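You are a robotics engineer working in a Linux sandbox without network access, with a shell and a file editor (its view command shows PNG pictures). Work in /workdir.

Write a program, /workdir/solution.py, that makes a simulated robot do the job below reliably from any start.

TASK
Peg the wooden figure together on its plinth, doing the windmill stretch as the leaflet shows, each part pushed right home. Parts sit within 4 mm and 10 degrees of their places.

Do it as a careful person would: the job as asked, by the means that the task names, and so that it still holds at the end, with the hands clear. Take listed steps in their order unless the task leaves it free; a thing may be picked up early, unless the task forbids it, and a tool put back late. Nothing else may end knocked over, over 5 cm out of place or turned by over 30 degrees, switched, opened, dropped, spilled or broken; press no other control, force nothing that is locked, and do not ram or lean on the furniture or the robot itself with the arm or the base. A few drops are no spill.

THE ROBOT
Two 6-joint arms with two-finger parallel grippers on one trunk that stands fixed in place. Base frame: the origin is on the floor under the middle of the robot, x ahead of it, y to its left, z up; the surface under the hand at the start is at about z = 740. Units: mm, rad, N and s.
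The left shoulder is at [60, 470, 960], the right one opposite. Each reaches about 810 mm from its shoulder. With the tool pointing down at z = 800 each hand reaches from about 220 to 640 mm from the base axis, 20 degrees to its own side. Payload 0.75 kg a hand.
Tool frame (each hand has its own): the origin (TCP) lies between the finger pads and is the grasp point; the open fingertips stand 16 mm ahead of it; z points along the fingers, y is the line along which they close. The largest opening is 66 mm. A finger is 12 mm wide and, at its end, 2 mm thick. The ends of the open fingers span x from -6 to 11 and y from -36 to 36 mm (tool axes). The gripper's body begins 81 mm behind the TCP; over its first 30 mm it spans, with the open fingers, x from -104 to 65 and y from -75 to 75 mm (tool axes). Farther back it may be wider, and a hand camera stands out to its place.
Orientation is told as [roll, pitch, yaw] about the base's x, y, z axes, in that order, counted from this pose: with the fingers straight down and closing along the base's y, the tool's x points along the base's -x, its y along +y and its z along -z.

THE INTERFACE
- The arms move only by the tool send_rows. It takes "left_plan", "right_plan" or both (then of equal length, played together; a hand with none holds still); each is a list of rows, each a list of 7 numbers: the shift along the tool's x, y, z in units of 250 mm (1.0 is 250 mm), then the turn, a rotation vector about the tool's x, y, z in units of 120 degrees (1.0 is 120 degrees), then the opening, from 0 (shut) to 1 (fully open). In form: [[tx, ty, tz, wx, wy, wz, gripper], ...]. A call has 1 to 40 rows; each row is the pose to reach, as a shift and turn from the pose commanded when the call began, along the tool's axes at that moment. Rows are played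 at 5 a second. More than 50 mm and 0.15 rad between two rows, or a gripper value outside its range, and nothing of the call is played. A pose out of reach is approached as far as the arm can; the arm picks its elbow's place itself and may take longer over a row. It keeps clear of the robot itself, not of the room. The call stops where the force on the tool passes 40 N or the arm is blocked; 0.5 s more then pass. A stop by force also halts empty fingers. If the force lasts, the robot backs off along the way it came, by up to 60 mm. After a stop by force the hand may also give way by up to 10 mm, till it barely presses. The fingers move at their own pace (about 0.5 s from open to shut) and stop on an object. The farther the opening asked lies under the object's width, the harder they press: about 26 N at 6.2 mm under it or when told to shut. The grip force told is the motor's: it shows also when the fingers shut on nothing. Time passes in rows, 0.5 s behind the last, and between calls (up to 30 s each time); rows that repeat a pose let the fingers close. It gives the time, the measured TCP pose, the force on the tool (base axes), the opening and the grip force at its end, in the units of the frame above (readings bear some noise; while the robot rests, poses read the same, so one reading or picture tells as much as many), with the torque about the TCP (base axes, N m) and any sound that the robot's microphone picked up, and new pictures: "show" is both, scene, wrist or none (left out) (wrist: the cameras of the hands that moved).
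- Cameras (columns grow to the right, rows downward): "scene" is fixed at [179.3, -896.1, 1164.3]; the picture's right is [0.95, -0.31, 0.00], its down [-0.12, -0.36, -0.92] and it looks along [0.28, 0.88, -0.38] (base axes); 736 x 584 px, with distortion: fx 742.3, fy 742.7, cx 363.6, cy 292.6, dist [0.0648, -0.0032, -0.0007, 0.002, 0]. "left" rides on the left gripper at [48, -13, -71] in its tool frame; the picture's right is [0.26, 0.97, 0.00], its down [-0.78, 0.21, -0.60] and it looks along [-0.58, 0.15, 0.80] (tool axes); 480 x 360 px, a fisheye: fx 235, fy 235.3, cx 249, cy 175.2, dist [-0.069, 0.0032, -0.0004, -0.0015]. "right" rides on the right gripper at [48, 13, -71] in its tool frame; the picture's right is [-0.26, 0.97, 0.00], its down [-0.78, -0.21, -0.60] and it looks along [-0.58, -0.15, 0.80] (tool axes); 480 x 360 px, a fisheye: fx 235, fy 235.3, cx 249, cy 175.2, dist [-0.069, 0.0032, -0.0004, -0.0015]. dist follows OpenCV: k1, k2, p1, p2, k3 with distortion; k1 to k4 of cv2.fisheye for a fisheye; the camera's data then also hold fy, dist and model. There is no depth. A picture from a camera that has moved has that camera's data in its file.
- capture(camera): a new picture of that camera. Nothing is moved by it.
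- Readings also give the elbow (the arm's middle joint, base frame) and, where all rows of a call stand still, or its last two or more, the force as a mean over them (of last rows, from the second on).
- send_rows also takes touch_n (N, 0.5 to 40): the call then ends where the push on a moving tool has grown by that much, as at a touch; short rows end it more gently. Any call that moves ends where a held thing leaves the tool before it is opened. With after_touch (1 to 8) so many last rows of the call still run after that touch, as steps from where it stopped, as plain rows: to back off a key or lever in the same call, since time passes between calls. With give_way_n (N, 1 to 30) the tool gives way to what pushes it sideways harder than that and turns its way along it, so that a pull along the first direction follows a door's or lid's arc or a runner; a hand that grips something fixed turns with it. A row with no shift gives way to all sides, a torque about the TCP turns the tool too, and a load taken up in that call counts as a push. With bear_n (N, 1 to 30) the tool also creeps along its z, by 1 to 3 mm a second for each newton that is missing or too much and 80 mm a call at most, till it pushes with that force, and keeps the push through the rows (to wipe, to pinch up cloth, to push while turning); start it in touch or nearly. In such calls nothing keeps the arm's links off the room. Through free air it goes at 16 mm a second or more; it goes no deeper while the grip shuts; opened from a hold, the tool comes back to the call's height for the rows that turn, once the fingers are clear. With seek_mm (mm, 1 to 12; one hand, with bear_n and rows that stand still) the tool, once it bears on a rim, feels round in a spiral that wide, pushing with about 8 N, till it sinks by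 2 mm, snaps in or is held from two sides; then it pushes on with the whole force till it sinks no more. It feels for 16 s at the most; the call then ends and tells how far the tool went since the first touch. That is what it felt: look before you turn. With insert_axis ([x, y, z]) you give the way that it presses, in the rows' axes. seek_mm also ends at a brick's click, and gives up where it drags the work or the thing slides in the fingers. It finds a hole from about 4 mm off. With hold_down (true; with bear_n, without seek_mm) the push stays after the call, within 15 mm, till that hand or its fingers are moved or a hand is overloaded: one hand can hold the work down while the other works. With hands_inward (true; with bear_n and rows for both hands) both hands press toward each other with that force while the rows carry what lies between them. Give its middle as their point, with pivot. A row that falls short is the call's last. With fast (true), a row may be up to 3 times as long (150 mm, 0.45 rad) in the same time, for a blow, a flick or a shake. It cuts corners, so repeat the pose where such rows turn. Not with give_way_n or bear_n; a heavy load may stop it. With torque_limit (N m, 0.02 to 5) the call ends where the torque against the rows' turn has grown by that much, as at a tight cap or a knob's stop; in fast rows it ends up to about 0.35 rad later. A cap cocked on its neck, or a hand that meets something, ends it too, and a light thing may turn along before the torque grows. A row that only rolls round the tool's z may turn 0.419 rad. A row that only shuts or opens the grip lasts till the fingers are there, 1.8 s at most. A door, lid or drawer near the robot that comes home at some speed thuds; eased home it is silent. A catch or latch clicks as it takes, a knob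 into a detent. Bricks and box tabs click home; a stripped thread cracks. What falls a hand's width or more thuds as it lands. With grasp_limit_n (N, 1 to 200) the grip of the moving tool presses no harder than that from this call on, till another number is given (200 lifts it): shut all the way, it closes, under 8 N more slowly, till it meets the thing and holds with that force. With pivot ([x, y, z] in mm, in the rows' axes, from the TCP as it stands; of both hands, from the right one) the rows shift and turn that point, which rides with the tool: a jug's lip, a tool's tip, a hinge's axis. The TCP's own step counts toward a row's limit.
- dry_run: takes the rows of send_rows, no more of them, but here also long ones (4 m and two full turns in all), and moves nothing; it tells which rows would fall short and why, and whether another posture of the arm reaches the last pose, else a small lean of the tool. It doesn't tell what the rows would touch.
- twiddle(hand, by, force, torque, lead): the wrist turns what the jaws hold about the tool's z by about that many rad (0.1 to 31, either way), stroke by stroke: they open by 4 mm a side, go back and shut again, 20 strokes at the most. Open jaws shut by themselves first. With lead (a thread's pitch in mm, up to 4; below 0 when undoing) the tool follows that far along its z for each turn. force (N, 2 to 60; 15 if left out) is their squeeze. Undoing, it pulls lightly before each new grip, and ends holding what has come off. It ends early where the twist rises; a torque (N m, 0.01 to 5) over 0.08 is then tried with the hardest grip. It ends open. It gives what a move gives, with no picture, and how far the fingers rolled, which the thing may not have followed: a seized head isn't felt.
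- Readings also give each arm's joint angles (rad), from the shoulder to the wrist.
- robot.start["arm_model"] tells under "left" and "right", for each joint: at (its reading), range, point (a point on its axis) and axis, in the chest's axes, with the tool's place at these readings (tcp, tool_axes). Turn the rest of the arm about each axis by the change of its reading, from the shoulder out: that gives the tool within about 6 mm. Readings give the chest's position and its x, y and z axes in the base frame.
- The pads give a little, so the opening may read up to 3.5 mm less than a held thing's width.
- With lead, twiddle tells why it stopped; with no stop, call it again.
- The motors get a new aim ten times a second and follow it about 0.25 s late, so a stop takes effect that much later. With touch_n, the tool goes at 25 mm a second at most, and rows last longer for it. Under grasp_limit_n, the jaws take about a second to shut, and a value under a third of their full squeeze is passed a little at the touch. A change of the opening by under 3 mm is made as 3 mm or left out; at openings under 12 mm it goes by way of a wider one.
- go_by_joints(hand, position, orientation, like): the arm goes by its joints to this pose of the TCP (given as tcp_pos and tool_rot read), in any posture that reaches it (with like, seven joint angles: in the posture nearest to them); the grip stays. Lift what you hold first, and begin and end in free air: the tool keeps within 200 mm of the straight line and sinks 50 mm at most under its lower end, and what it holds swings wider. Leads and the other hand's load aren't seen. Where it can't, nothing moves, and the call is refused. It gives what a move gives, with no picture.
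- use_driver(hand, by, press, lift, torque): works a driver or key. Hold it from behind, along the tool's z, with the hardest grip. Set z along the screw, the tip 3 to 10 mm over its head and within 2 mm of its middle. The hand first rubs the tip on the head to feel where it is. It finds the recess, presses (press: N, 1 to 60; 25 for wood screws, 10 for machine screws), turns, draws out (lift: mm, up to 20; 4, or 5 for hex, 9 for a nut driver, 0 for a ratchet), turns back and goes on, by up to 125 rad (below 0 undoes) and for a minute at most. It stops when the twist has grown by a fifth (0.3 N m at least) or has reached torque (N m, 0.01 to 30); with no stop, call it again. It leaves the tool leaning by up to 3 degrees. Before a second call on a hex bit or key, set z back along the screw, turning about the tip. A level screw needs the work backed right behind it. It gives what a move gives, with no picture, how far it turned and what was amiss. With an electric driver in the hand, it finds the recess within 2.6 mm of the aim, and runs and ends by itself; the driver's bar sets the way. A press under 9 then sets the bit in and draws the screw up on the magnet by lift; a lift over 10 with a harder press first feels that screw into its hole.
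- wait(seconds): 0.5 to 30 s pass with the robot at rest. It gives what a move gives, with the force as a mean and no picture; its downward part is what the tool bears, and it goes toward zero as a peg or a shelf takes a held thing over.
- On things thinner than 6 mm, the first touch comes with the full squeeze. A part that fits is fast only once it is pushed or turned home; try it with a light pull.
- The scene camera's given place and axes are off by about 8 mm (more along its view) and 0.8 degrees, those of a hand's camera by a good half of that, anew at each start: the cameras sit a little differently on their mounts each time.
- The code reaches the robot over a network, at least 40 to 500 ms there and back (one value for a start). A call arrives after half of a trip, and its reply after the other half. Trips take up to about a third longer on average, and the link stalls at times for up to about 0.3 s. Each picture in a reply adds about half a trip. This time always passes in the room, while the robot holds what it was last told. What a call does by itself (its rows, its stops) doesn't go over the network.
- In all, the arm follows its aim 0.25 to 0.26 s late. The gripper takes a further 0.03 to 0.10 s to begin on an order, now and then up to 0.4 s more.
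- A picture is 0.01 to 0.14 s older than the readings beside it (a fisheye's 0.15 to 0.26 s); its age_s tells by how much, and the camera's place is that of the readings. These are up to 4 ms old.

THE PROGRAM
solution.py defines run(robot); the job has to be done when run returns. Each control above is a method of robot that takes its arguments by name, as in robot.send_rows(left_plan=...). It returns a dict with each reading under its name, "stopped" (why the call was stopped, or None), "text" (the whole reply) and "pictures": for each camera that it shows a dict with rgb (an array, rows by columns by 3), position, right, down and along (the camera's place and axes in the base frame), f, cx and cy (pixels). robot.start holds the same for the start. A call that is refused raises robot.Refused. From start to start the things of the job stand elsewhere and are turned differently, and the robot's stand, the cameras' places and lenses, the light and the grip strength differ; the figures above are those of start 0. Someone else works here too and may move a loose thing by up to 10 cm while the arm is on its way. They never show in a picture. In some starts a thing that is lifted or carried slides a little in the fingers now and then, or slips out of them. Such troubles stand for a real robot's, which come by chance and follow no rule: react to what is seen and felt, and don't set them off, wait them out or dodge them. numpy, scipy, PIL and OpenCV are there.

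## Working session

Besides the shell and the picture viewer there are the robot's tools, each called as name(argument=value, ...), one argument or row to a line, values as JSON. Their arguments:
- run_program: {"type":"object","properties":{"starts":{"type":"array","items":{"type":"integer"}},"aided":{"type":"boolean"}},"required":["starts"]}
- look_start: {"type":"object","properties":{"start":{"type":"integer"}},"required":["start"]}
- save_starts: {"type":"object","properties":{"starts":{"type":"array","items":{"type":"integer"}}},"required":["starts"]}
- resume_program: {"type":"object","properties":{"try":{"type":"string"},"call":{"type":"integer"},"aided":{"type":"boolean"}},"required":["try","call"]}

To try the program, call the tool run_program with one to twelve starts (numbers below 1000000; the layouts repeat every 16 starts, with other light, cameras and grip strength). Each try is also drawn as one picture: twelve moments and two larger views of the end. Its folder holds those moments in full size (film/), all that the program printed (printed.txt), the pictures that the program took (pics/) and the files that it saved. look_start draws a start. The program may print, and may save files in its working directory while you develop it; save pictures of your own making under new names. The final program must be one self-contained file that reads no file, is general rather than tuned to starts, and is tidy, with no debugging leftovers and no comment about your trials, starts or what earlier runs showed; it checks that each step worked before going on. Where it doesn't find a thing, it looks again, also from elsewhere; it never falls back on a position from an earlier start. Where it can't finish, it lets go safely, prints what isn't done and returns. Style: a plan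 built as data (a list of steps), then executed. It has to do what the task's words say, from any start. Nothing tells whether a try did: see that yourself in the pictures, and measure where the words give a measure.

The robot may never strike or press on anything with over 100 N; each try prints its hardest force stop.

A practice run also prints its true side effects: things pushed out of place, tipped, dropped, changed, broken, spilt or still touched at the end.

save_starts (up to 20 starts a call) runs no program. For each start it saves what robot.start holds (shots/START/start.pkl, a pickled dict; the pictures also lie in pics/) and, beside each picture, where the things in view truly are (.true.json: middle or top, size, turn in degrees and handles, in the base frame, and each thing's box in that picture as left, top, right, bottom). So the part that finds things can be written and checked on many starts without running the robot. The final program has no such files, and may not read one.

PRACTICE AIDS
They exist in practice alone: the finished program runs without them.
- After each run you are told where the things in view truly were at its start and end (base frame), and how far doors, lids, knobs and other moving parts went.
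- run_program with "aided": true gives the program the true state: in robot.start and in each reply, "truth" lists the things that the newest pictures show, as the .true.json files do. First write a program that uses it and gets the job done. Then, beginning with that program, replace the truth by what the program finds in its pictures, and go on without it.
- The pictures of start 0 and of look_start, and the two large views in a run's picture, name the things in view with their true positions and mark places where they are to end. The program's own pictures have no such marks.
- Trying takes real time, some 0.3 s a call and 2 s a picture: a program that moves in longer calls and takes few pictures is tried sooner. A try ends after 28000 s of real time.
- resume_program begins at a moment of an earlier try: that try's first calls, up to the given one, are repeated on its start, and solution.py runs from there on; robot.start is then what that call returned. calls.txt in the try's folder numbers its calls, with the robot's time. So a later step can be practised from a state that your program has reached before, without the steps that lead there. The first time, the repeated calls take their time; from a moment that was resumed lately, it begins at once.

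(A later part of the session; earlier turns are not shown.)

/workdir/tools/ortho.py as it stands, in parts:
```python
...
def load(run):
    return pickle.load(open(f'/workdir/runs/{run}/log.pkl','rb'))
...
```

```bash
cd /workdir && for s in 8 15; do grep -v look runs/010_start$s/notes.txt | cut -c1-170 | tail -n +9 | awk 'NR<27||NR>46'; done; python3 - <<'E'
import pickle,numpy as np
np.set_printoptions(precision=2,suppress=True)
for s in (8,15):
    D=pickle.load(open(f'runs/010_start{s}/D.pkl','rb')); x=np.array([d[0] for d in D]);y=np.array([d[1] for d in D])
    print([(round(-np.polyfit(x[:,j],y[:,j],1)[0],1),round(np.corrcoef(x[:,j],y[:,j])[0,1],2)) for j in range(6)])
    dx,dy=np.diff(x,axis=0),np.diff(y,axis=0); print(-(dx*dy).sum(0)/(dx*dx).sum(0))
E
```

```text
[23]    at 14 [ 0.2 -0.8 13.6  0.1  0.1  0.4] [ 507.1 -205.8  797.6] ([501.0, -209.0, 797.0], 'yaw', 1.0, 'tilt', 2, 'foot', 779.0) [-0.4  0.9  1. ]
[24]   z 11 [-1.2 -0.8  9.7  0.4  0.3 -0.1] [-0.9 -1.   1.2] []
[25]   z 9 [ 0.2  0.8  9.4 -0.  -0.1  0.2] [-0.5 -0.2  1.1] []
[26]   z 7 [ 0.4  0.8  9.3 -0.1 -0.1  0.2] [-1.4 -1.2  3.6] []
[27]   z 5 [ 0.6  0.7  9.1 -0.4 -0.  -0.2] [-4.4 -0.7  9.6] []
[28]   z 3.5 [-0.1 -0.1  1.4  0.2 -0.3  0.1] [-1.4 -0.4  7.2] []
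[29]   z 2 [ 0.9  0.2  1.3 -0.1  0.3 -0.2] [-5.9 -3.7  4.4] []
[30]   z 1 [ 0.4  0.4  1.1 -0.  -0.6  0.1] [2.7 2.2 2.3] []
[31]   z 0 [ 0.7  0.1  1.5 -0.2  0.5 -0.2] [-4.2 -3.1  4.2] []
[32]   z -1 [ 0.9  0.2  1.2 -0.3 -0.4  0. ] [-3.2 -1.9 17.1] []
[33] [ 0.5  0.1  1.1 -0.2 -0.4 -0. ] ([501.0, -207.0, 785.0], 'yaw', 0.0, 'tilt', 2, 'foot', 767.0)
[34]   up 2 [ 0.4  0.3  1.4 -0.1  0.   0.3] [-3.4 -2.1  5.2] []
[35]   up 5 [-0.3 -0.1  1.5  0.2  0.2  0.3] [ 2.7  0.3 -2.4] []
[36]   up 9 [-2.1 -1.2  2.6  0.8  0.1 -0.6] [ 3.8  0.5 -4.7] []
[37]   up 14 [-0.7 -0.8 15.3  0.2  0.5  0.4] [ 0.2  0.1 -2.2] []
[38] [-0.5 -0.  15.8  0.3  0.5  0.4] ([500.0, -208.0, 800.0], 'yaw', 0.0, 'tilt', 2, 'foot', 781.0)
[39]   z 13 [-1.1  0.7 13.5  0.  -0.2 -0.6] [1.  0.8 0.7] []
[40]   z 9 [ 1.7  0.7 11.7 -0.4 -0.   0.3] [-2.7 -1.6  1. ] []
[41]   z 5 [ 2.2  0.7 10.9 -0.5 -0.4 -0. ] [-2.4 -1.2 13.9] []
[42]   z 2 [ 2.8  1.  10.7 -0.8 -0.2  0.3] [-3.4 -2.7 15.6] []
[43]   z 0 [ 2.5  1.4  6.2 -0.7 -0.5 -0.1] [-2.8 -2.8 18.2] []
[44]   z -1 [ 2.4  1.8  1.3 -0.5 -0.5  0.2] [-2.5 -3.  19.4] []
[45]   F 8 [ 2.3  1.8  1.3 -0.4 -0.5  0.2] [-2.  -1.1 14.9] []
[46]   F 12 [ 2.3  1.8  1.4 -0.5 -0.2  0.2] [-1.2  0.1 12.6] []
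[47]   F 16 [ 2.1  1.7  1.4 -0.5 -0.2  0.2] [ 2.4  0.7 15.6] []
[48]   F 16 [ 2.2  1.7  1.4 -0.4 -0.2  0.2] [-0.5 -1.3 14.1] []
[69]   F 16 [ 2.4  1.1  1.4 -0.8 -0.5 -2.3] [-2.9  0.1 21.3] []
[70]   F 16 [ 2.2  1.   1.4 -0.6 -0.6 -2.1] [ 3.3  2.9 15. ] []
[71]   F 16 [ 2.3  1.1  1.4 -0.7 -0.6 -2.2] [ 0.3  0.5 14.3] []
[72]   F 16 [ 2.7  1.2  1.7 -1.5  0.3 -1. ] [ 0.4 -0.3 18.7] []
[73]   F 22 [ 2.7  1.2  1.7 -1.6  0.2 -1.1] [ 2.2 -0.4 19.8] []
[74]   F 28 [ 2.8  1.1  1.7 -1.6  0.2 -1.1] [ 1.4  1.2 24.6] []
[75]   F 32 [ 2.7  1.1  1.7 -1.6  0.1 -1.1] [ 3.4  1.1 27.3] []
[76]   F 20 [ 2.8  1.4  1.6 -1.6  0.1 -0.9] [-3.  -2.3 22.5] []
[77]   F 10 [ 2.8  1.5  1.6 -1.7  0.3 -0.7] [-2.   0.7 15.4] []
[78]   F 3 [ 3.1  1.7  1.8 -1.9  0.7 -0.2] [-3.7 -1.5  7.5] []
[79] [ 2.4  2.   1.9 -1.8  0.6 -0.2] ([498.0, -204.0, 793.0], 'yaw', -2.0, 'tilt', 19, 'foot', 766.0)
[80]   up 2 [ 3.7  0.8  3.8 -0.3 -0.2 -0.1] [-1.1 -0.6 -1.4] []
[81]   up 4 [-2.2 -2.3  1.3  0.4  0.3 -0.3] [ 3.5  2.4 -0.5] []
[82]   up 6 [0.6 0.8 4.9 0.  0.1 0. ] [-0.  -0.3 -2.1] []
[83]   up 8 [-2.4 -2.   5.7  0.3  0.1 -0. ] [ 3.2  2.7 -2.1] []
[84]   up 10 [ 2.5  3.1 13.  -0.4 -0.3  0.3] [ 1.   0.5 -2. ] []
[85] [ 2.6  3.3 13.5 -0.4 -0.3  0.4] ([499.0, -204.0, 805.0], 'yaw', -2.0, 'tilt', 17, 'foot', 779.0)
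[23]    at 14 [-0.5  0.6 14.2  0.1 -0.2 -0.3] [ 501.4 -157.7  797.4] ([500.0, -157.0, 798.0], 'yaw', -1.0, 'tilt', 2, 'foot', 779.0) [1.6 0.2 0.6]
[24]   z 11 [-1.8 -0.3 10.   0.4  0.3  0.5] [0.1 0.5 1.1] []
[25]   z 9 [ 1.  -0.1  9.4  0.  -0.  -0.1] [-7.3 -4.3  2.8] []
[26]   z 7 [ 1.   0.5  9.3 -0.1 -0.2 -0.4] [-3.5 -2.1  6.6] []
[27]   z 5 [ 0.9  0.8  8.6 -0.2  0.1  0.4] [-4.2 -2.6 10.8] []
[28]   z 3.5 [ 1.6  1.   6.  -0.5 -0.6 -0.2] [-2.7 -1.2 11.9] []
[29]   z 2 [ 0.8 -0.3  0.3 -0.1  0.2  0.3] [-2.5 -2.1  4.6] []
[30]   z 1 [ 0.7 -0.3  0.4 -0.1 -0.1 -0.5] [6.4 3.  3. ] []
[31]   z 0 [ 0.5 -0.5  0.5 -0.   0.1  0.3] [8.5 4.  0. ] []
[32]   z -1 [ 0.7 -0.3  0.1 -0.2  0.   0.2] [ 0.7 -0.1 11.3] []
[33] [ 0.7 -0.2  0.4 -0.3  0.   0.2] ([500.0, -158.0, 786.0], 'yaw', 0.0, 'tilt', 4, 'foot', 767.0)
[34]   up 2 [-0.4 -0.7  2.   0.4  0.2 -0.1] [ 1.1 -1.4 -1.6] []
[35]   up 5 [-0.4 -0.4  0.9  0.1 -0.2  0. ] [6.6 2.8 0. ] []
[36]   up 9 [-1.4 -1.9  4.2  0.6  0.8  0.1] [ 2.   0.6 -4.2] []
[37]   up 14 [-2.9  0.1 12.   0.3 -0.3 -0.2] [ 4.   3.1 -2. ] []
[38] [-3.   0.9 11.8  0.3 -0.3 -0.1] ([496.0, -158.0, 798.0], 'yaw', 0.0, 'tilt', 3, 'foot', 778.0)
[39]   z 13 [ 0.3  1.8 15.6 -0.3 -0.2  0.2] [-3.3 -2.3 -0.1] []
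[40]   z 9 [-1.2 -1.   8.4  0.1  0.2 -0.4] [-1.2 -1.1  0.7] []
[41]   z 5 [ 0.7  1.3  8.1 -0.  -0.   0.1] [-6.6 -4.5  1.7] []
[42]   z 2 [ 1.8  1.3  5.8 -0.5 -0.3  0. ] [-1.5  0.1 11.5] []
[43]   z 0 [ 1.7  1.3  5.3 -0.6 -0.4  0.1] [-4.4 -2.3 11.8] []
[44]   z -1 [ 2.   1.   3.3 -0.4 -0.1  0.2] [-5.7 -4.3 13.6] []
[45]   F 8 [ 1.9  0.7  2.9 -0.3  0.   0.3] [-3.4 -1.7 11.5] []
[46]   F 12 [ 0.2 -0.8  0.1  0.2  0.2 -0.1] [ 0.   0.2 10.3] []
[47]   F 16 [ 0.1 -0.9  0.1  0.4  0.2 -0.3] [ 1.1  0.8 11.3] []
[48]   F 16 [ 0.1 -1.  -0.   0.5  0.1 -0.3] [ 2.3  2.  14.2] []
[69]   F 16 [ 0.5 -1.1 -0.3  0.  -0.4 -2.8] [-2.7 -1.  19.1] []
[70]   F 16 [ 0.5 -1.3 -0.1  0.  -0.3 -2.8] [ 4.1  3.7 13.7] []
[71]   F 16 [ 0.5 -1.2 -0.2  0.1 -0.4 -2.8] [ 1.6  1.6 13.3] []
[72]   F 16 [ 0.9 -1.   0.  -0.8  0.4 -1.9] [ 0.7 -0.3 19.2] []
[73]   F 22 [ 0.8 -1.   0.1 -0.8  0.4 -1.8] [-0.2 -0.8 18.1] []
[74]   F 28 [ 0.8 -1.  -0.2 -0.9  0.3 -1.8] [ 5.5  3.3 25.3] []
[75]   F 32 [ 0.8 -1.1 -0.1 -0.9  0.2 -1.9] [ 2.   1.5 25.9] []
[76]   F 20 [ 1.  -1.  -0.2 -1.   0.3 -1.5] [-2.4 -2.2 25.2] []
[77]   F 10 [ 1.  -1.1  0.3 -0.9  0.6 -1.4] [-6.7 -3.7 15.7] []
[78]   F 3 [ 0.9 -1.1  0.5 -0.9  0.7 -1.4] [-2.8 -1.3 10.1] []
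[79] [ 1.1 -0.5  1.  -0.9  0.7 -1.4] ([498.0, -158.0, 791.0], 'yaw', -1.0, 'tilt', 6, 'foot', 769.0)
[80]   up 2 [ 0.4 -0.8  1.  -0.2 -0.1  0.2] [8.3 5.2 1.4] []
[81]   up 4 [-2.  -2.7  1.6  0.5  0.2 -0.6] [ 2.8  0.2 -2.3] []
[82]   up 6 [-2.4 -0.1  4.   0.4  0.6  0.5] [-1.6 -2.  -1.2] []
[83]   up 8 [-0.   0.6  4.9  0.  -0.  -0.3] [-0.1 -0.7 -0.3] []
[84]   up 10 [-4.1 -1.9  5.   0.6  0.3 -0.1] [ 3.4  2.6 -2.1] []
[85] [-4.  -1.1  5.   0.6  0.3 -0. ] ([494.0, -160.0, 795.0], 'yaw', 0.0, 'tilt', 5, 'foot', 774.0)
[(np.float64(126.5), np.float64(-0.93)), (np.float64(225.1), np.float64(-0.83)), (np.float64(280.2), np.float64(-0.87)), (np.float64(39.7), np.float64(-0.68)), (np.float64(74.4), np.float64(-0.71)), (np.float64(6.0), np.float64(-0.39))]
[133.94 270.88 341.12  40.8   79.41   1.77]
[(np.float64(127.4), np.float64(-0.95)), (np.float64(223.5), np.float64(-0.89)), (np.float64(270.5), np.float64(-0.78)), (np.float64(31.7), np.float64(-0.73)), (np.float64(87.1), np.float64(-0.8)), (np.float64(12.5), np.float64(-0.72))]
[134.41 247.85 366.    38.76  96.07   9.23]
```

```bash
cd /workdir && wc -l dev/*.py tools/*.py && ls runs | tail -5
```

```text
  166 dev/arm.py
  103 dev/belief.py
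  208 dev/cam.py
   70 dev/exp1.py
  220 dev/geom.py
   62 dev/holds.py
   88 dev/kit.py
   78 dev/lib.py
  120 dev/room.py
   39 dev/tap.py
   85 dev/world.py
   43 tools/armfit.py
   44 tools/armfit2.py
   29 tools/ba.py
   32 tools/fingerfit.py
   47 tools/fingerfit2.py
   55 tools/fitshape.py
   16 tools/mont.py
   22 tools/ortho.py
   40 tools/ov.py
   17 tools/plot.py
   74 tools/pshapes.py
   23 tools/summ.py
 1681 total
008_start2
009_start15
009_start8
010_start15
010_start8
```

```bash
cd /workdir && cat dev/geom.py dev/cam.py
```

```text
import numpy as np
import cv2
from scipy import ndimage
from scipy.sparse.csgraph import dijkstra
from scipy.spatial.distance import cdist
from scipy.spatial.transform import Rotation


# ---------------------------------------------------------------- frames

def unit(v):
    v = np.asarray(v, float)
    return v / np.maximum(np.linalg.norm(v, axis=-1, keepdims=True), 1e-12)


def turn(vector):
    return cv2.Rodrigues(np.asarray(vector, float))[0]


def turn_of(R):
    return Rotation.from_matrix(R[:3, :3]).as_rotvec()


def spun(angle, i, j):
    """The rotations by these angles that take axis i toward axis j."""
    R = np.zeros(np.shape(angle) + (3, 3))
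    R[..., 3 - i - j, 3 - i - j] = 1
    R[..., i, i] = R[..., j, j] = np.cos(angle)
    R[..., j, i], R[..., i, j] = np.sin(angle), -np.sin(angle)
    return R


def rot_x(angle):
    return spun(angle, 1, 2)


def rot_y(angle):
    return spun(angle, 2, 0)


def rot_z(angle):
    return spun(angle, 0, 1)


def frame(p=(0, 0, 0), R=np.eye(3)):
    T = np.zeros(np.broadcast_shapes(np.shape(p)[:-1], np.shape(R)[:-2]) + (4, 4))
    T[..., :3, :3], T[..., :3, 3], T[..., 3, 3] = R, p, 1
    return T


def inverse(T):
    return np.linalg.inv(T)


def carry(T, points):
    """The points, given in frame T, in outer axes; a stack of frames gives a stack of sets of points."""
    moved = np.asarray(points, float) @ np.swapaxes(T[..., :3, :3], -1, -2)
    return moved + (T[..., None, :3, 3] if moved.ndim > T.ndim - 1 else T[..., :3, 3])


def shifted(T, shift):
    return frame(T[..., :3, 3] + shift, T[..., :3, :3])


def nudged(T, step):
    """T shifted by step[:3] and turned about its own origin by step[3:], in outer axes."""
    return frame(T[..., :3, 3] + step[:3], turn(step[3:]) @ T[..., :3, :3])


def gap(T, S):
    """The step that nudges S into T."""
    return np.r_[T[:3, 3] - S[:3, 3], turn_of(T[:3, :3] @ S[:3, :3].T)]


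def lever(arm):
    """Turns the nudge of a frame into the nudge of another that rides on it this far away."""
    A = np.eye(6)
    A[:3, 3:] = np.cross(np.eye(3), arm).T
    return A


# ---------------------------------------------------------------- shapes

GREEN, WHITE, WOOD, BLACK, BLUE, NAVY, BROWN, HAIR = range(8)


def oval(a, b, power=2.0, at=(0, 0), count=32):
    t = np.arange(count) * 2 * np.pi / count
    c, s = np.cos(t), np.sin(t)
    r = (np.abs(c) ** power + np.abs(s) ** power) ** (-1 / power)
    return np.c_[at[0] + a * r * c, at[1] + b * r * s]


def oblong(a, b, at=(0, 0)):
    return np.array([[a, b], [-a, b], [-a, -b], [a, -b]], float) + at


class Loft:
    """A solid through flat outlines stacked along the z of its own frame."""

    def __init__(self, levels, outlines, colours, place=np.eye(4)):
        self.levels, self.outlines = np.array(levels, float), np.array(outlines, float)
        self.colours = np.broadcast_to(colours, len(levels) - 1)
        self.place = place


def lathe(profile, colours, place=np.eye(4), count=32):
    return Loft([z for z, _ in profile], [oval(r, r, count=count) for _, r in profile], colours, place)


def block(a, b, low, high, colour, at=(0, 0)):
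    return Loft([low, high], [oblong(a, b, at)] * 2, colour)


def spread(a, b, spacing, counts=None):
    """Points along the segments a-b, and the segment that each belongs to."""
    n = np.maximum(1, np.round(np.linalg.norm(b - a, axis=1) / spacing)).astype(int) if counts is None else counts
    index = np.repeat(np.arange(len(a)), n)
    t = (np.arange(len(index)) - np.repeat(np.cumsum(n) - n, n) + 0.5) / n[index]
    return a[index] + (b - a)[index] * t[:, None], index, n


class Shape:
    """A union of lofts, as edge samples (for outlines), skin samples and a distance grid."""

    def __init__(self, lofts, spacing=2.0, cell=1.0, like=None):
        self.lofts, self.spacing, self.cell = lofts, spacing, cell
        a, b, normals, colours = (np.concatenate(x) for x in zip(*map(self._edges, lofts)))
        self.points, index, self.counts = spread(a, b, spacing, like and like.counts)
        self.normals, self.colours, self.tangents = normals[index], colours[index], unit(b - a)[index]
        self.low, self.high = a.min(0), a.max(0)
        self.centre = (self.low + self.high) / 2
        self.radius = np.linalg.norm(a - self.centre, axis=1).max()
        self._grid = None

    @staticmethod
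    def _edges(loft):
        m, k = loft.outlines.shape[:2]
        ring = np.dstack([loft.outlines, np.repeat(loft.levels[:, None], k, 1)])
        after = np.roll(ring, -1, 1)
        side = unit(np.cross(after[1:] - ring[:-1], ring[1:] - after[:-1]))
        cap = np.tile([0, 0, 1.0], (1, k, 1))
        faces = np.concatenate([-cap, side, cap])
        paint = np.repeat(np.r_[loft.colours[0], loft.colours, loft.colours[-1]][:, None], k, 1)
        a = np.concatenate([ring, ring[:-1]]).reshape(-1, 3)
        b = np.concatenate([after, ring[1:]]).reshape(-1, 3)
        normals = np.stack([np.concatenate([faces[:-1], np.roll(side, 1, 1)]),
                            np.concatenate([faces[1:], side])], 2).reshape(-1, 2, 3)
        colours = np.stack([np.concatenate([paint[:-1], paint[1:-1]]),
                            np.concatenate([paint[1:], paint[1:-1]])], 2).reshape(-1, 2)
        return carry(loft.place, a), carry(loft.place, b), normals @ loft.place[:3, :3].T, colours

    def _build_grid(self):
        self.corner = self.low - 12 * self.cell
        size = np.ceil((self.high - self.low) / self.cell).astype(int) + 25
        solid = np.zeros(size, bool)
        cells = np.indices(size, np.float32).reshape(3, -1).T * self.cell + self.corner
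        for loft in self.lofts:
            p = carry(inverse(loft.place), cells)
            flat = loft.outlines.reshape(-1, 2)
            near = np.flatnonzero((p[:, 2] >= loft.levels[0]) & (p[:, 2] <= loft.levels[-1])
                                  & (p[:, :2] >= flat.min(0)).all(1) & (p[:, :2] <= flat.max(0)).all(1))
            p, inside = p[near], np.ones(len(near), bool)
            corners = loft.outlines.transpose(1, 2, 0)
            x0, y0 = (np.interp(p[:, 2], loft.levels, c) for c in corners[-1])
            for corner in corners:
                x1, y1 = (np.interp(p[:, 2], loft.levels, c) for c in corner)
                inside &= (x1 - x0) * (p[:, 1] - y0) >= (y1 - y0) * (p[:, 0] - x0)
                x0, y0 = x1, y1
            solid.flat[near[inside]] = True
        out, within = ndimage.distance_transform_edt(~solid), ndimage.distance_transform_edt(solid)
        self._grid = (np.where(solid, 0.5 - within, out - 0.5) * self.cell).astype(np.float32)

    def distance(self, points):
        """Signed distance of points (own frame) from the surface; rough when far outside."""
        if self._grid is None:
            self._build_grid()
        at = (points - self.corner) / self.cell
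        held = np.clip(at, 0, np.array(self._grid.shape) - 1)
        i = np.rint(held).astype(int)
        return self._grid[i[..., 0], i[..., 1], i[..., 2]] + np.linalg.norm(at - held, axis=-1) * self.cell * 0.7

    def hides(self, points, eye, depth=0.4):
        """Which points (own frame) this shape hides from the eye."""
        ray = eye - points
        length = np.linalg.norm(ray, axis=1)
        ray = ray / length[:, None]
        with np.errstate(divide='ignore', invalid='ignore'):
            t0, t1 = (self.low - points) / ray, (self.high - points) / ray
        enter = np.maximum(np.nanmax(np.minimum(t0, t1), 1), 1.5 * self.cell)
        leave = np.minimum(np.nanmin(np.maximum(t0, t1), 1), length)
        hidden = np.zeros(len(points), bool)
        live = np.flatnonzero(enter < leave)
        t = enter[live]
        while len(live):
            d = self.distance(points[live] + ray[live] * t[:, None])
            hit = d < -depth * self.cell
            hidden[live[hit]] = True
            t = t + np.maximum(d, 1.5 * self.cell)
            go_on = ~hit & (t < leave[live])
            live, t = live[go_on], t[go_on]
        return hidden

    def outline(self, eye):
        """Edge samples that show as an outline or a change of colour from the eye (own frame).

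        Gives their indices, the way across each edge, and the colours behind and beyond it (-1: anything).
        """
        ray = unit(eye - self.points)
        facing = np.einsum('nij,nj->ni', self.normals, ray)
        rim = facing[:, 0] * facing[:, 1] < 0
        seam = (facing > 0.12).all(1) & (self.colours[:, 0] != self.colours[:, 1])
        i = np.flatnonzero(rim | seam)
        facing, normals, rim = facing[i], self.normals[i], rim[i]
        across = unit(np.cross(self.tangents[i], ray[i]))
        outward = np.einsum('nij,ni->nj', normals, np.abs(facing[:, ::-1]))
        onward = np.cross(normals[:, 1], self.tangents[i])
        across *= np.sign(np.einsum('ni,ni->n', across, np.where(rim[:, None], outward, onward)))[:, None]
        behind = np.where(rim & (facing[:, 1] > 0), self.colours[i, 1], self.colours[i, 0])
        return i, across, behind, np.where(rim, -1, self.colours[i, 1])
from geom import *

# ---------------------------------------------------------------- pictures

# Log brightness, red against blue and greenness of each material, counted from the kit board's green.
TINT_AXES = np.array([[1 / 3, 1 / 3, 1 / 3], [1, 0, -1], [-0.5, 1, -0.5]], np.float32)
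TINTS = {
    GREEN: ((-0.05, 0.00, 0.000), (0.30, 0.06, 0.030)),
    WHITE: ((0.45, 0.08, -0.110), (0.25, 0.06, 0.028)),
    WOOD: ((0.05, 0.60, -0.030), (0.35, 0.17, 0.035)),
    BLACK: ((-0.90, 0.03, -0.110), (0.38, 0.07, 0.028)),
    BLUE: ((-0.05, -0.72, -0.080), (0.35, 0.19, 0.035)),
    NAVY: ((-0.60, -0.44, -0.200), (0.38, 0.15, 0.035)),
    BROWN: ((-0.50, 0.52, -0.110), (0.35, 0.15, 0.040)),
    HAIR: ((-0.68, 0.30, -0.150), (0.33, 0.09, 0.030)),
}


def sample(image, pixels):
    pixels = pixels.astype(np.float32)
    return cv2.remap(image, pixels[..., 0], pixels[..., 1], cv2.INTER_LINEAR, borderMode=cv2.BORDER_REPLICATE)


def told_pose(picture):
    u, _, vt = np.linalg.svd(np.column_stack([picture[k] for k in ('right', 'down', 'along')]))
    return frame(picture['position'], u @ vt)


class View:
    """A picture with its lens and the camera's frame (x right, y down, z along)."""

    def __init__(self, picture, camera, green=None):
        self.camera, self.pose = camera, camera.pose
        self.rgb = np.asarray(picture['rgb'])
        self.fisheye = picture.get('model') == 'fisheye'
        self.focal = np.array([picture['f'], picture.get('fy', picture['f'])], float)
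        self.middle = np.array([picture['cx'], picture['cy']], float)
        self.dist = np.r_[picture.get('dist', []), np.zeros(5)]
        height, width = self.rgb.shape[:2]
        self.clear = np.zeros((height, width), np.uint8)
        self.clear[3:-3, 3:-3] = 1
        if self.fisheye:
            y, x = np.ogrid[:height, :width]
            self.clear[np.hypot(x - self.middle[0], y - self.middle[1]) > 0.96 * self.focal[0]] = 0
        self.smooth = cv2.GaussianBlur(self.rgb.astype(np.float32), (0, 0), 0.7)
        self._classify(green)

    def _classify(self, green):
        tint = np.log(self.smooth + 10) @ TINT_AXES.T
        pool = tint[::2, ::2][self.clear[::2, ::2] > 0]
        self.green = np.array([4.5, 0.08, 0.125]) if green is None else green
        for width in (0.3, 0.15, 0.1):
            near = (np.abs(pool - self.green) < (0.8, width, 0.05)).all(1)
            if near.sum() > 400:
                self.green = np.median(pool[near], 0)
        tint -= self.green.astype(np.float32)
        odds = np.empty((len(TINTS), *tint.shape[:2]), np.float32)
        for colour, (mean, deviation) in TINTS.items():
            far = np.square((tint - np.float32(mean)) / np.float32(deviation)).sum(-1)
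            odds[colour] = (1 + far / 6) ** -4.5 * (3e-4 / np.prod(deviation)) ** 0.5
        self.chance = odds / (odds.sum(0) + 3e-4)

    def lens(self, p):
        x, y, z = p[..., 0], p[..., 1], p[..., 2]
        k = self.dist
        if self.fisheye:
            r = np.maximum(np.hypot(x, y), 1e-9)
            t = np.minimum(np.arctan2(r, z), 1.6)
            s = t * t
            scale = t * (1 + s * (k[0] + s * (k[1] + s * (k[2] + s * k[3])))) / r
            u, v = x * scale, y * scale
        else:
            z = np.maximum(z, 1e-3)
            x, y = np.clip(x / z, -1.5, 1.5), np.clip(y / z, -1.5, 1.5)
            s = x * x + y * y
            scale = 1 + s * (k[0] + s * (k[1] + s * k[4]))
            u = x * scale + 2 * k[2] * x * y + k[3] * (s + 2 * x * x)
            v = y * scale + k[2] * (s + 2 * y * y) + 2 * k[3] * x * y
        return np.stack([u, v], -1) * self.focal + self.middle

    def project(self, points):
        return self.lens((points - self.pose[:3, 3]) @ self.pose[:3, :3])

    def rays(self, pixels):
        K = np.array([[self.focal[0], 0, self.middle[0]], [0, self.focal[1], self.middle[1]], [0, 0, 1]])
        pixels = np.asarray(pixels, float).reshape(-1, 1, 2)
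        if self.fisheye:
            flat = cv2.fisheye.undistortPoints(pixels, K, self.dist[:4])
        else:
            flat = cv2.undistortPoints(pixels, K, self.dist[:5])
        return unit(np.c_[flat[:, 0], np.ones(len(flat))]) @ self.pose[:3, :3].T

    def cells(self, pixels):
        """Row and column of the pixels; those outside the picture fall on its masked border."""
        height, width = self.clear.shape
        return (np.clip(np.rint(pixels[..., 1]), 0, height - 1).astype(int),
                np.clip(np.rint(pixels[..., 0]), 0, width - 1).astype(int))

    def shows(self, pixels):
        return self.clear[self.cells(pixels)] > 0

    def covers(self, thing):
        """Whether the thing may lie within the picture's cone."""
        way = thing.middle - self.pose[:3, 3]
        far = np.linalg.norm(way)
        if far < thing.shape.radius:
            return True
        return np.arccos(way @ self.pose[:3, 2] / far) - np.arcsin(thing.shape.radius / far) < 1.0

    def mask(self, points, margin):
        """Takes the hull of these points' images out of the picture."""
        hull = cv2.convexHull(np.rint(self.project(points)).astype(np.int32))
        cv2.fillConvexPoly(self.clear, hull, 0)
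        cv2.polylines(self.clear, [hull], True, 0, 2 * margin + 1)

    def mask_balls(self, balls):
        for centre, radius in zip((balls[:, :3] - self.pose[:3, 3]) @ self.pose[:3, :3], balls[:, 3]):
            far = np.linalg.norm(centre)
            if centre[2] > 0.3 * far > 0.3 * radius:
                size = 1.15 * self.focal[0] * np.arcsin(radius / far) + 2
                cv2.circle(self.clear, tuple(np.rint(self.lens(centre)).astype(int).tolist()), int(size), 0, -1)

    def slope(self, points, normals):
        """How far the points' images move along their normals for each millimetre that they move."""
        moved = self.project(points[:, None] + np.r_[np.zeros((1, 3)), np.eye(3) * 0.01])
        return np.einsum('nij,nj->ni', moved[:, 1:] - moved[:, :1], normals) * 100

    def find_edges(self, pixels, normals, behind, beyond, reach):
        """Looks along each normal for the change from one colour to the other; gives offsets and their worth."""
        steps = np.arange(-reach - 4, reach + 5)
        line = pixels[:, None] + normals[:, None] * steps[:, None]
        rows, columns = self.cells(line)
        clear = self.clear[rows, columns].astype(np.float32)
        own = self.chance[behind[:, None], rows, columns]
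        known = (beyond >= 0)[:, None]
        own = np.where(known, (own - self.chance[beyond[:, None], rows, columns]) * 0.65, own)
        change = ndimage.correlate1d(own, [0.2, 0.4, 0.4, 0, -0.4, -0.4, -0.2], axis=1)
        change *= ndimage.minimum_filter1d(clear, 7, axis=1)
        best = 4 + np.argmax((change * np.exp(-0.7 * (steps / (reach + 1)) ** 2))[:, 4:-4], 1)
        worth = change[np.arange(len(best)), best]
        offset = steps[best].astype(float)
        fine = np.arange(-3, 3.1, 0.5)
        for _ in range(3):
            strip = sample(self.smooth, pixels[:, None] + normals[:, None] * (offset[:, None] + fine)[..., None])
            step = strip[:, 10] - strip[:, 2]
            rise = np.maximum(np.einsum('nkc,nc->nk', strip[:, 2:] - strip[:, :-2], step), 0) ** 2
            rise *= np.exp(-0.5 * (fine[1:-1] / 1.8) ** 2)
            offset += np.clip(1.3 * (rise @ fine[1:-1]) / (rise.sum(1) + 1e-6), -1, 1)
        worth = np.clip((worth - 0.15) * 2, 0, 1) * np.clip((np.linalg.norm(step, axis=1) - 5) / 20, 0, 1)
        return offset, worth * (np.abs(offset - steps[best]) < 2.2)


def unhidden(view, points, blockers):
    """Which of the points the view has in plain sight."""
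    eye = view.pose[:3, 3]
    seen = np.flatnonzero(view.shows(view.project(points)))
    for blocker in blockers:
        ray, middle = points[seen] - eye, blocker.middle - eye
        along = np.clip(ray @ middle / np.square(ray).sum(1), 0, 1)
        near = np.flatnonzero(np.square(ray * along[:, None] - middle).sum(1) < blocker.shape.radius ** 2)
        if len(near):
            seen = np.delete(seen, near[blocker.hides(points[seen[near]], eye)])
    return seen


class Trace:
    """Where a picture shows the edges of a thing, searched as far from their place as the covariance allows."""

    FLAWS = np.diag(np.square([0.15, 0.15, 0.15, 0.002, 0.002, 0.002]))

    def __init__(self, view, thing, blockers, covariance, reach):
        self.view, self.thing = view, thing
        eye, pose = view.pose[:3, 3], thing.pose
        index, across, behind, beyond = thing.shape.outline(carry(inverse(pose), eye))
        points, across = carry(pose, thing.shape.points[index]), across @ pose[:3, :3].T
        pixels = view.project(points)
        keep = unhidden(view, points, blockers)
        keep = keep[np.unique(np.floor(pixels[keep] / 3) @ (1, 4096) + 0.1 * behind[keep], return_index=True)[1]]
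        points, across, pixels = points[keep], across[keep], pixels[keep]
        along = view.project(points + 0.1 * np.cross(across, unit(eye - points))) - pixels
        normals = unit(along[:, ::-1] * (1, -1))
        self.normals = normals * np.sign(((view.project(points + 0.1 * across) - pixels) * normals).sum(1))[:, None]
        slope = view.slope(points, self.normals)
        self.slopes = np.c_[slope, np.cross(points - pose[:3, 3], slope)]
        self.points, self.found, self.worth, self.reach = thing.shape.points[index[keep]], pixels, np.zeros(0), 0
        if len(keep):
            scatter = np.sqrt(np.abs(((self.slopes @ covariance) * self.slopes).sum(1)))
            self.reach = int(np.clip(2.5 * np.percentile(scatter, 80), 3, reach))
            offset, self.worth = view.find_edges(pixels, self.normals, behind[keep], beyond[keep], self.reach)
            self.found = pixels + self.normals * offset[:, None]

    def misses(self):
        return ((self.view.project(carry(self.thing.pose, self.points)) - self.found) * self.normals).sum(1)

    def matches(self):
        """How many of the edge points were found where they should be."""
        return int(((np.abs(self.misses()) < 1.3) & (self.worth > 0.2)).sum())

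    def evidence(self, sharpness):
        """Weight matrix and gradient of the misses against a nudge of the thing, allowing for blur and model flaws."""
        miss = self.misses()
        weight = self.worth / (1 + (miss / max(0.9, sharpness * self.reach)) ** 2) ** 2 / (1 + self.reach ** 2 / 4)
        weighted = self.slopes * weight[:, None]
        swell, softness = weighted.sum(0), weight.sum() + 0.4 ** -2
        information = weighted.T @ self.slopes - np.outer(swell, swell) / softness
        gradient = weighted.T @ miss - swell * (weight @ miss) / softness
        damping = np.linalg.inv(np.eye(6) + information @ self.FLAWS)
        return damping @ information, damping @ gradient
```

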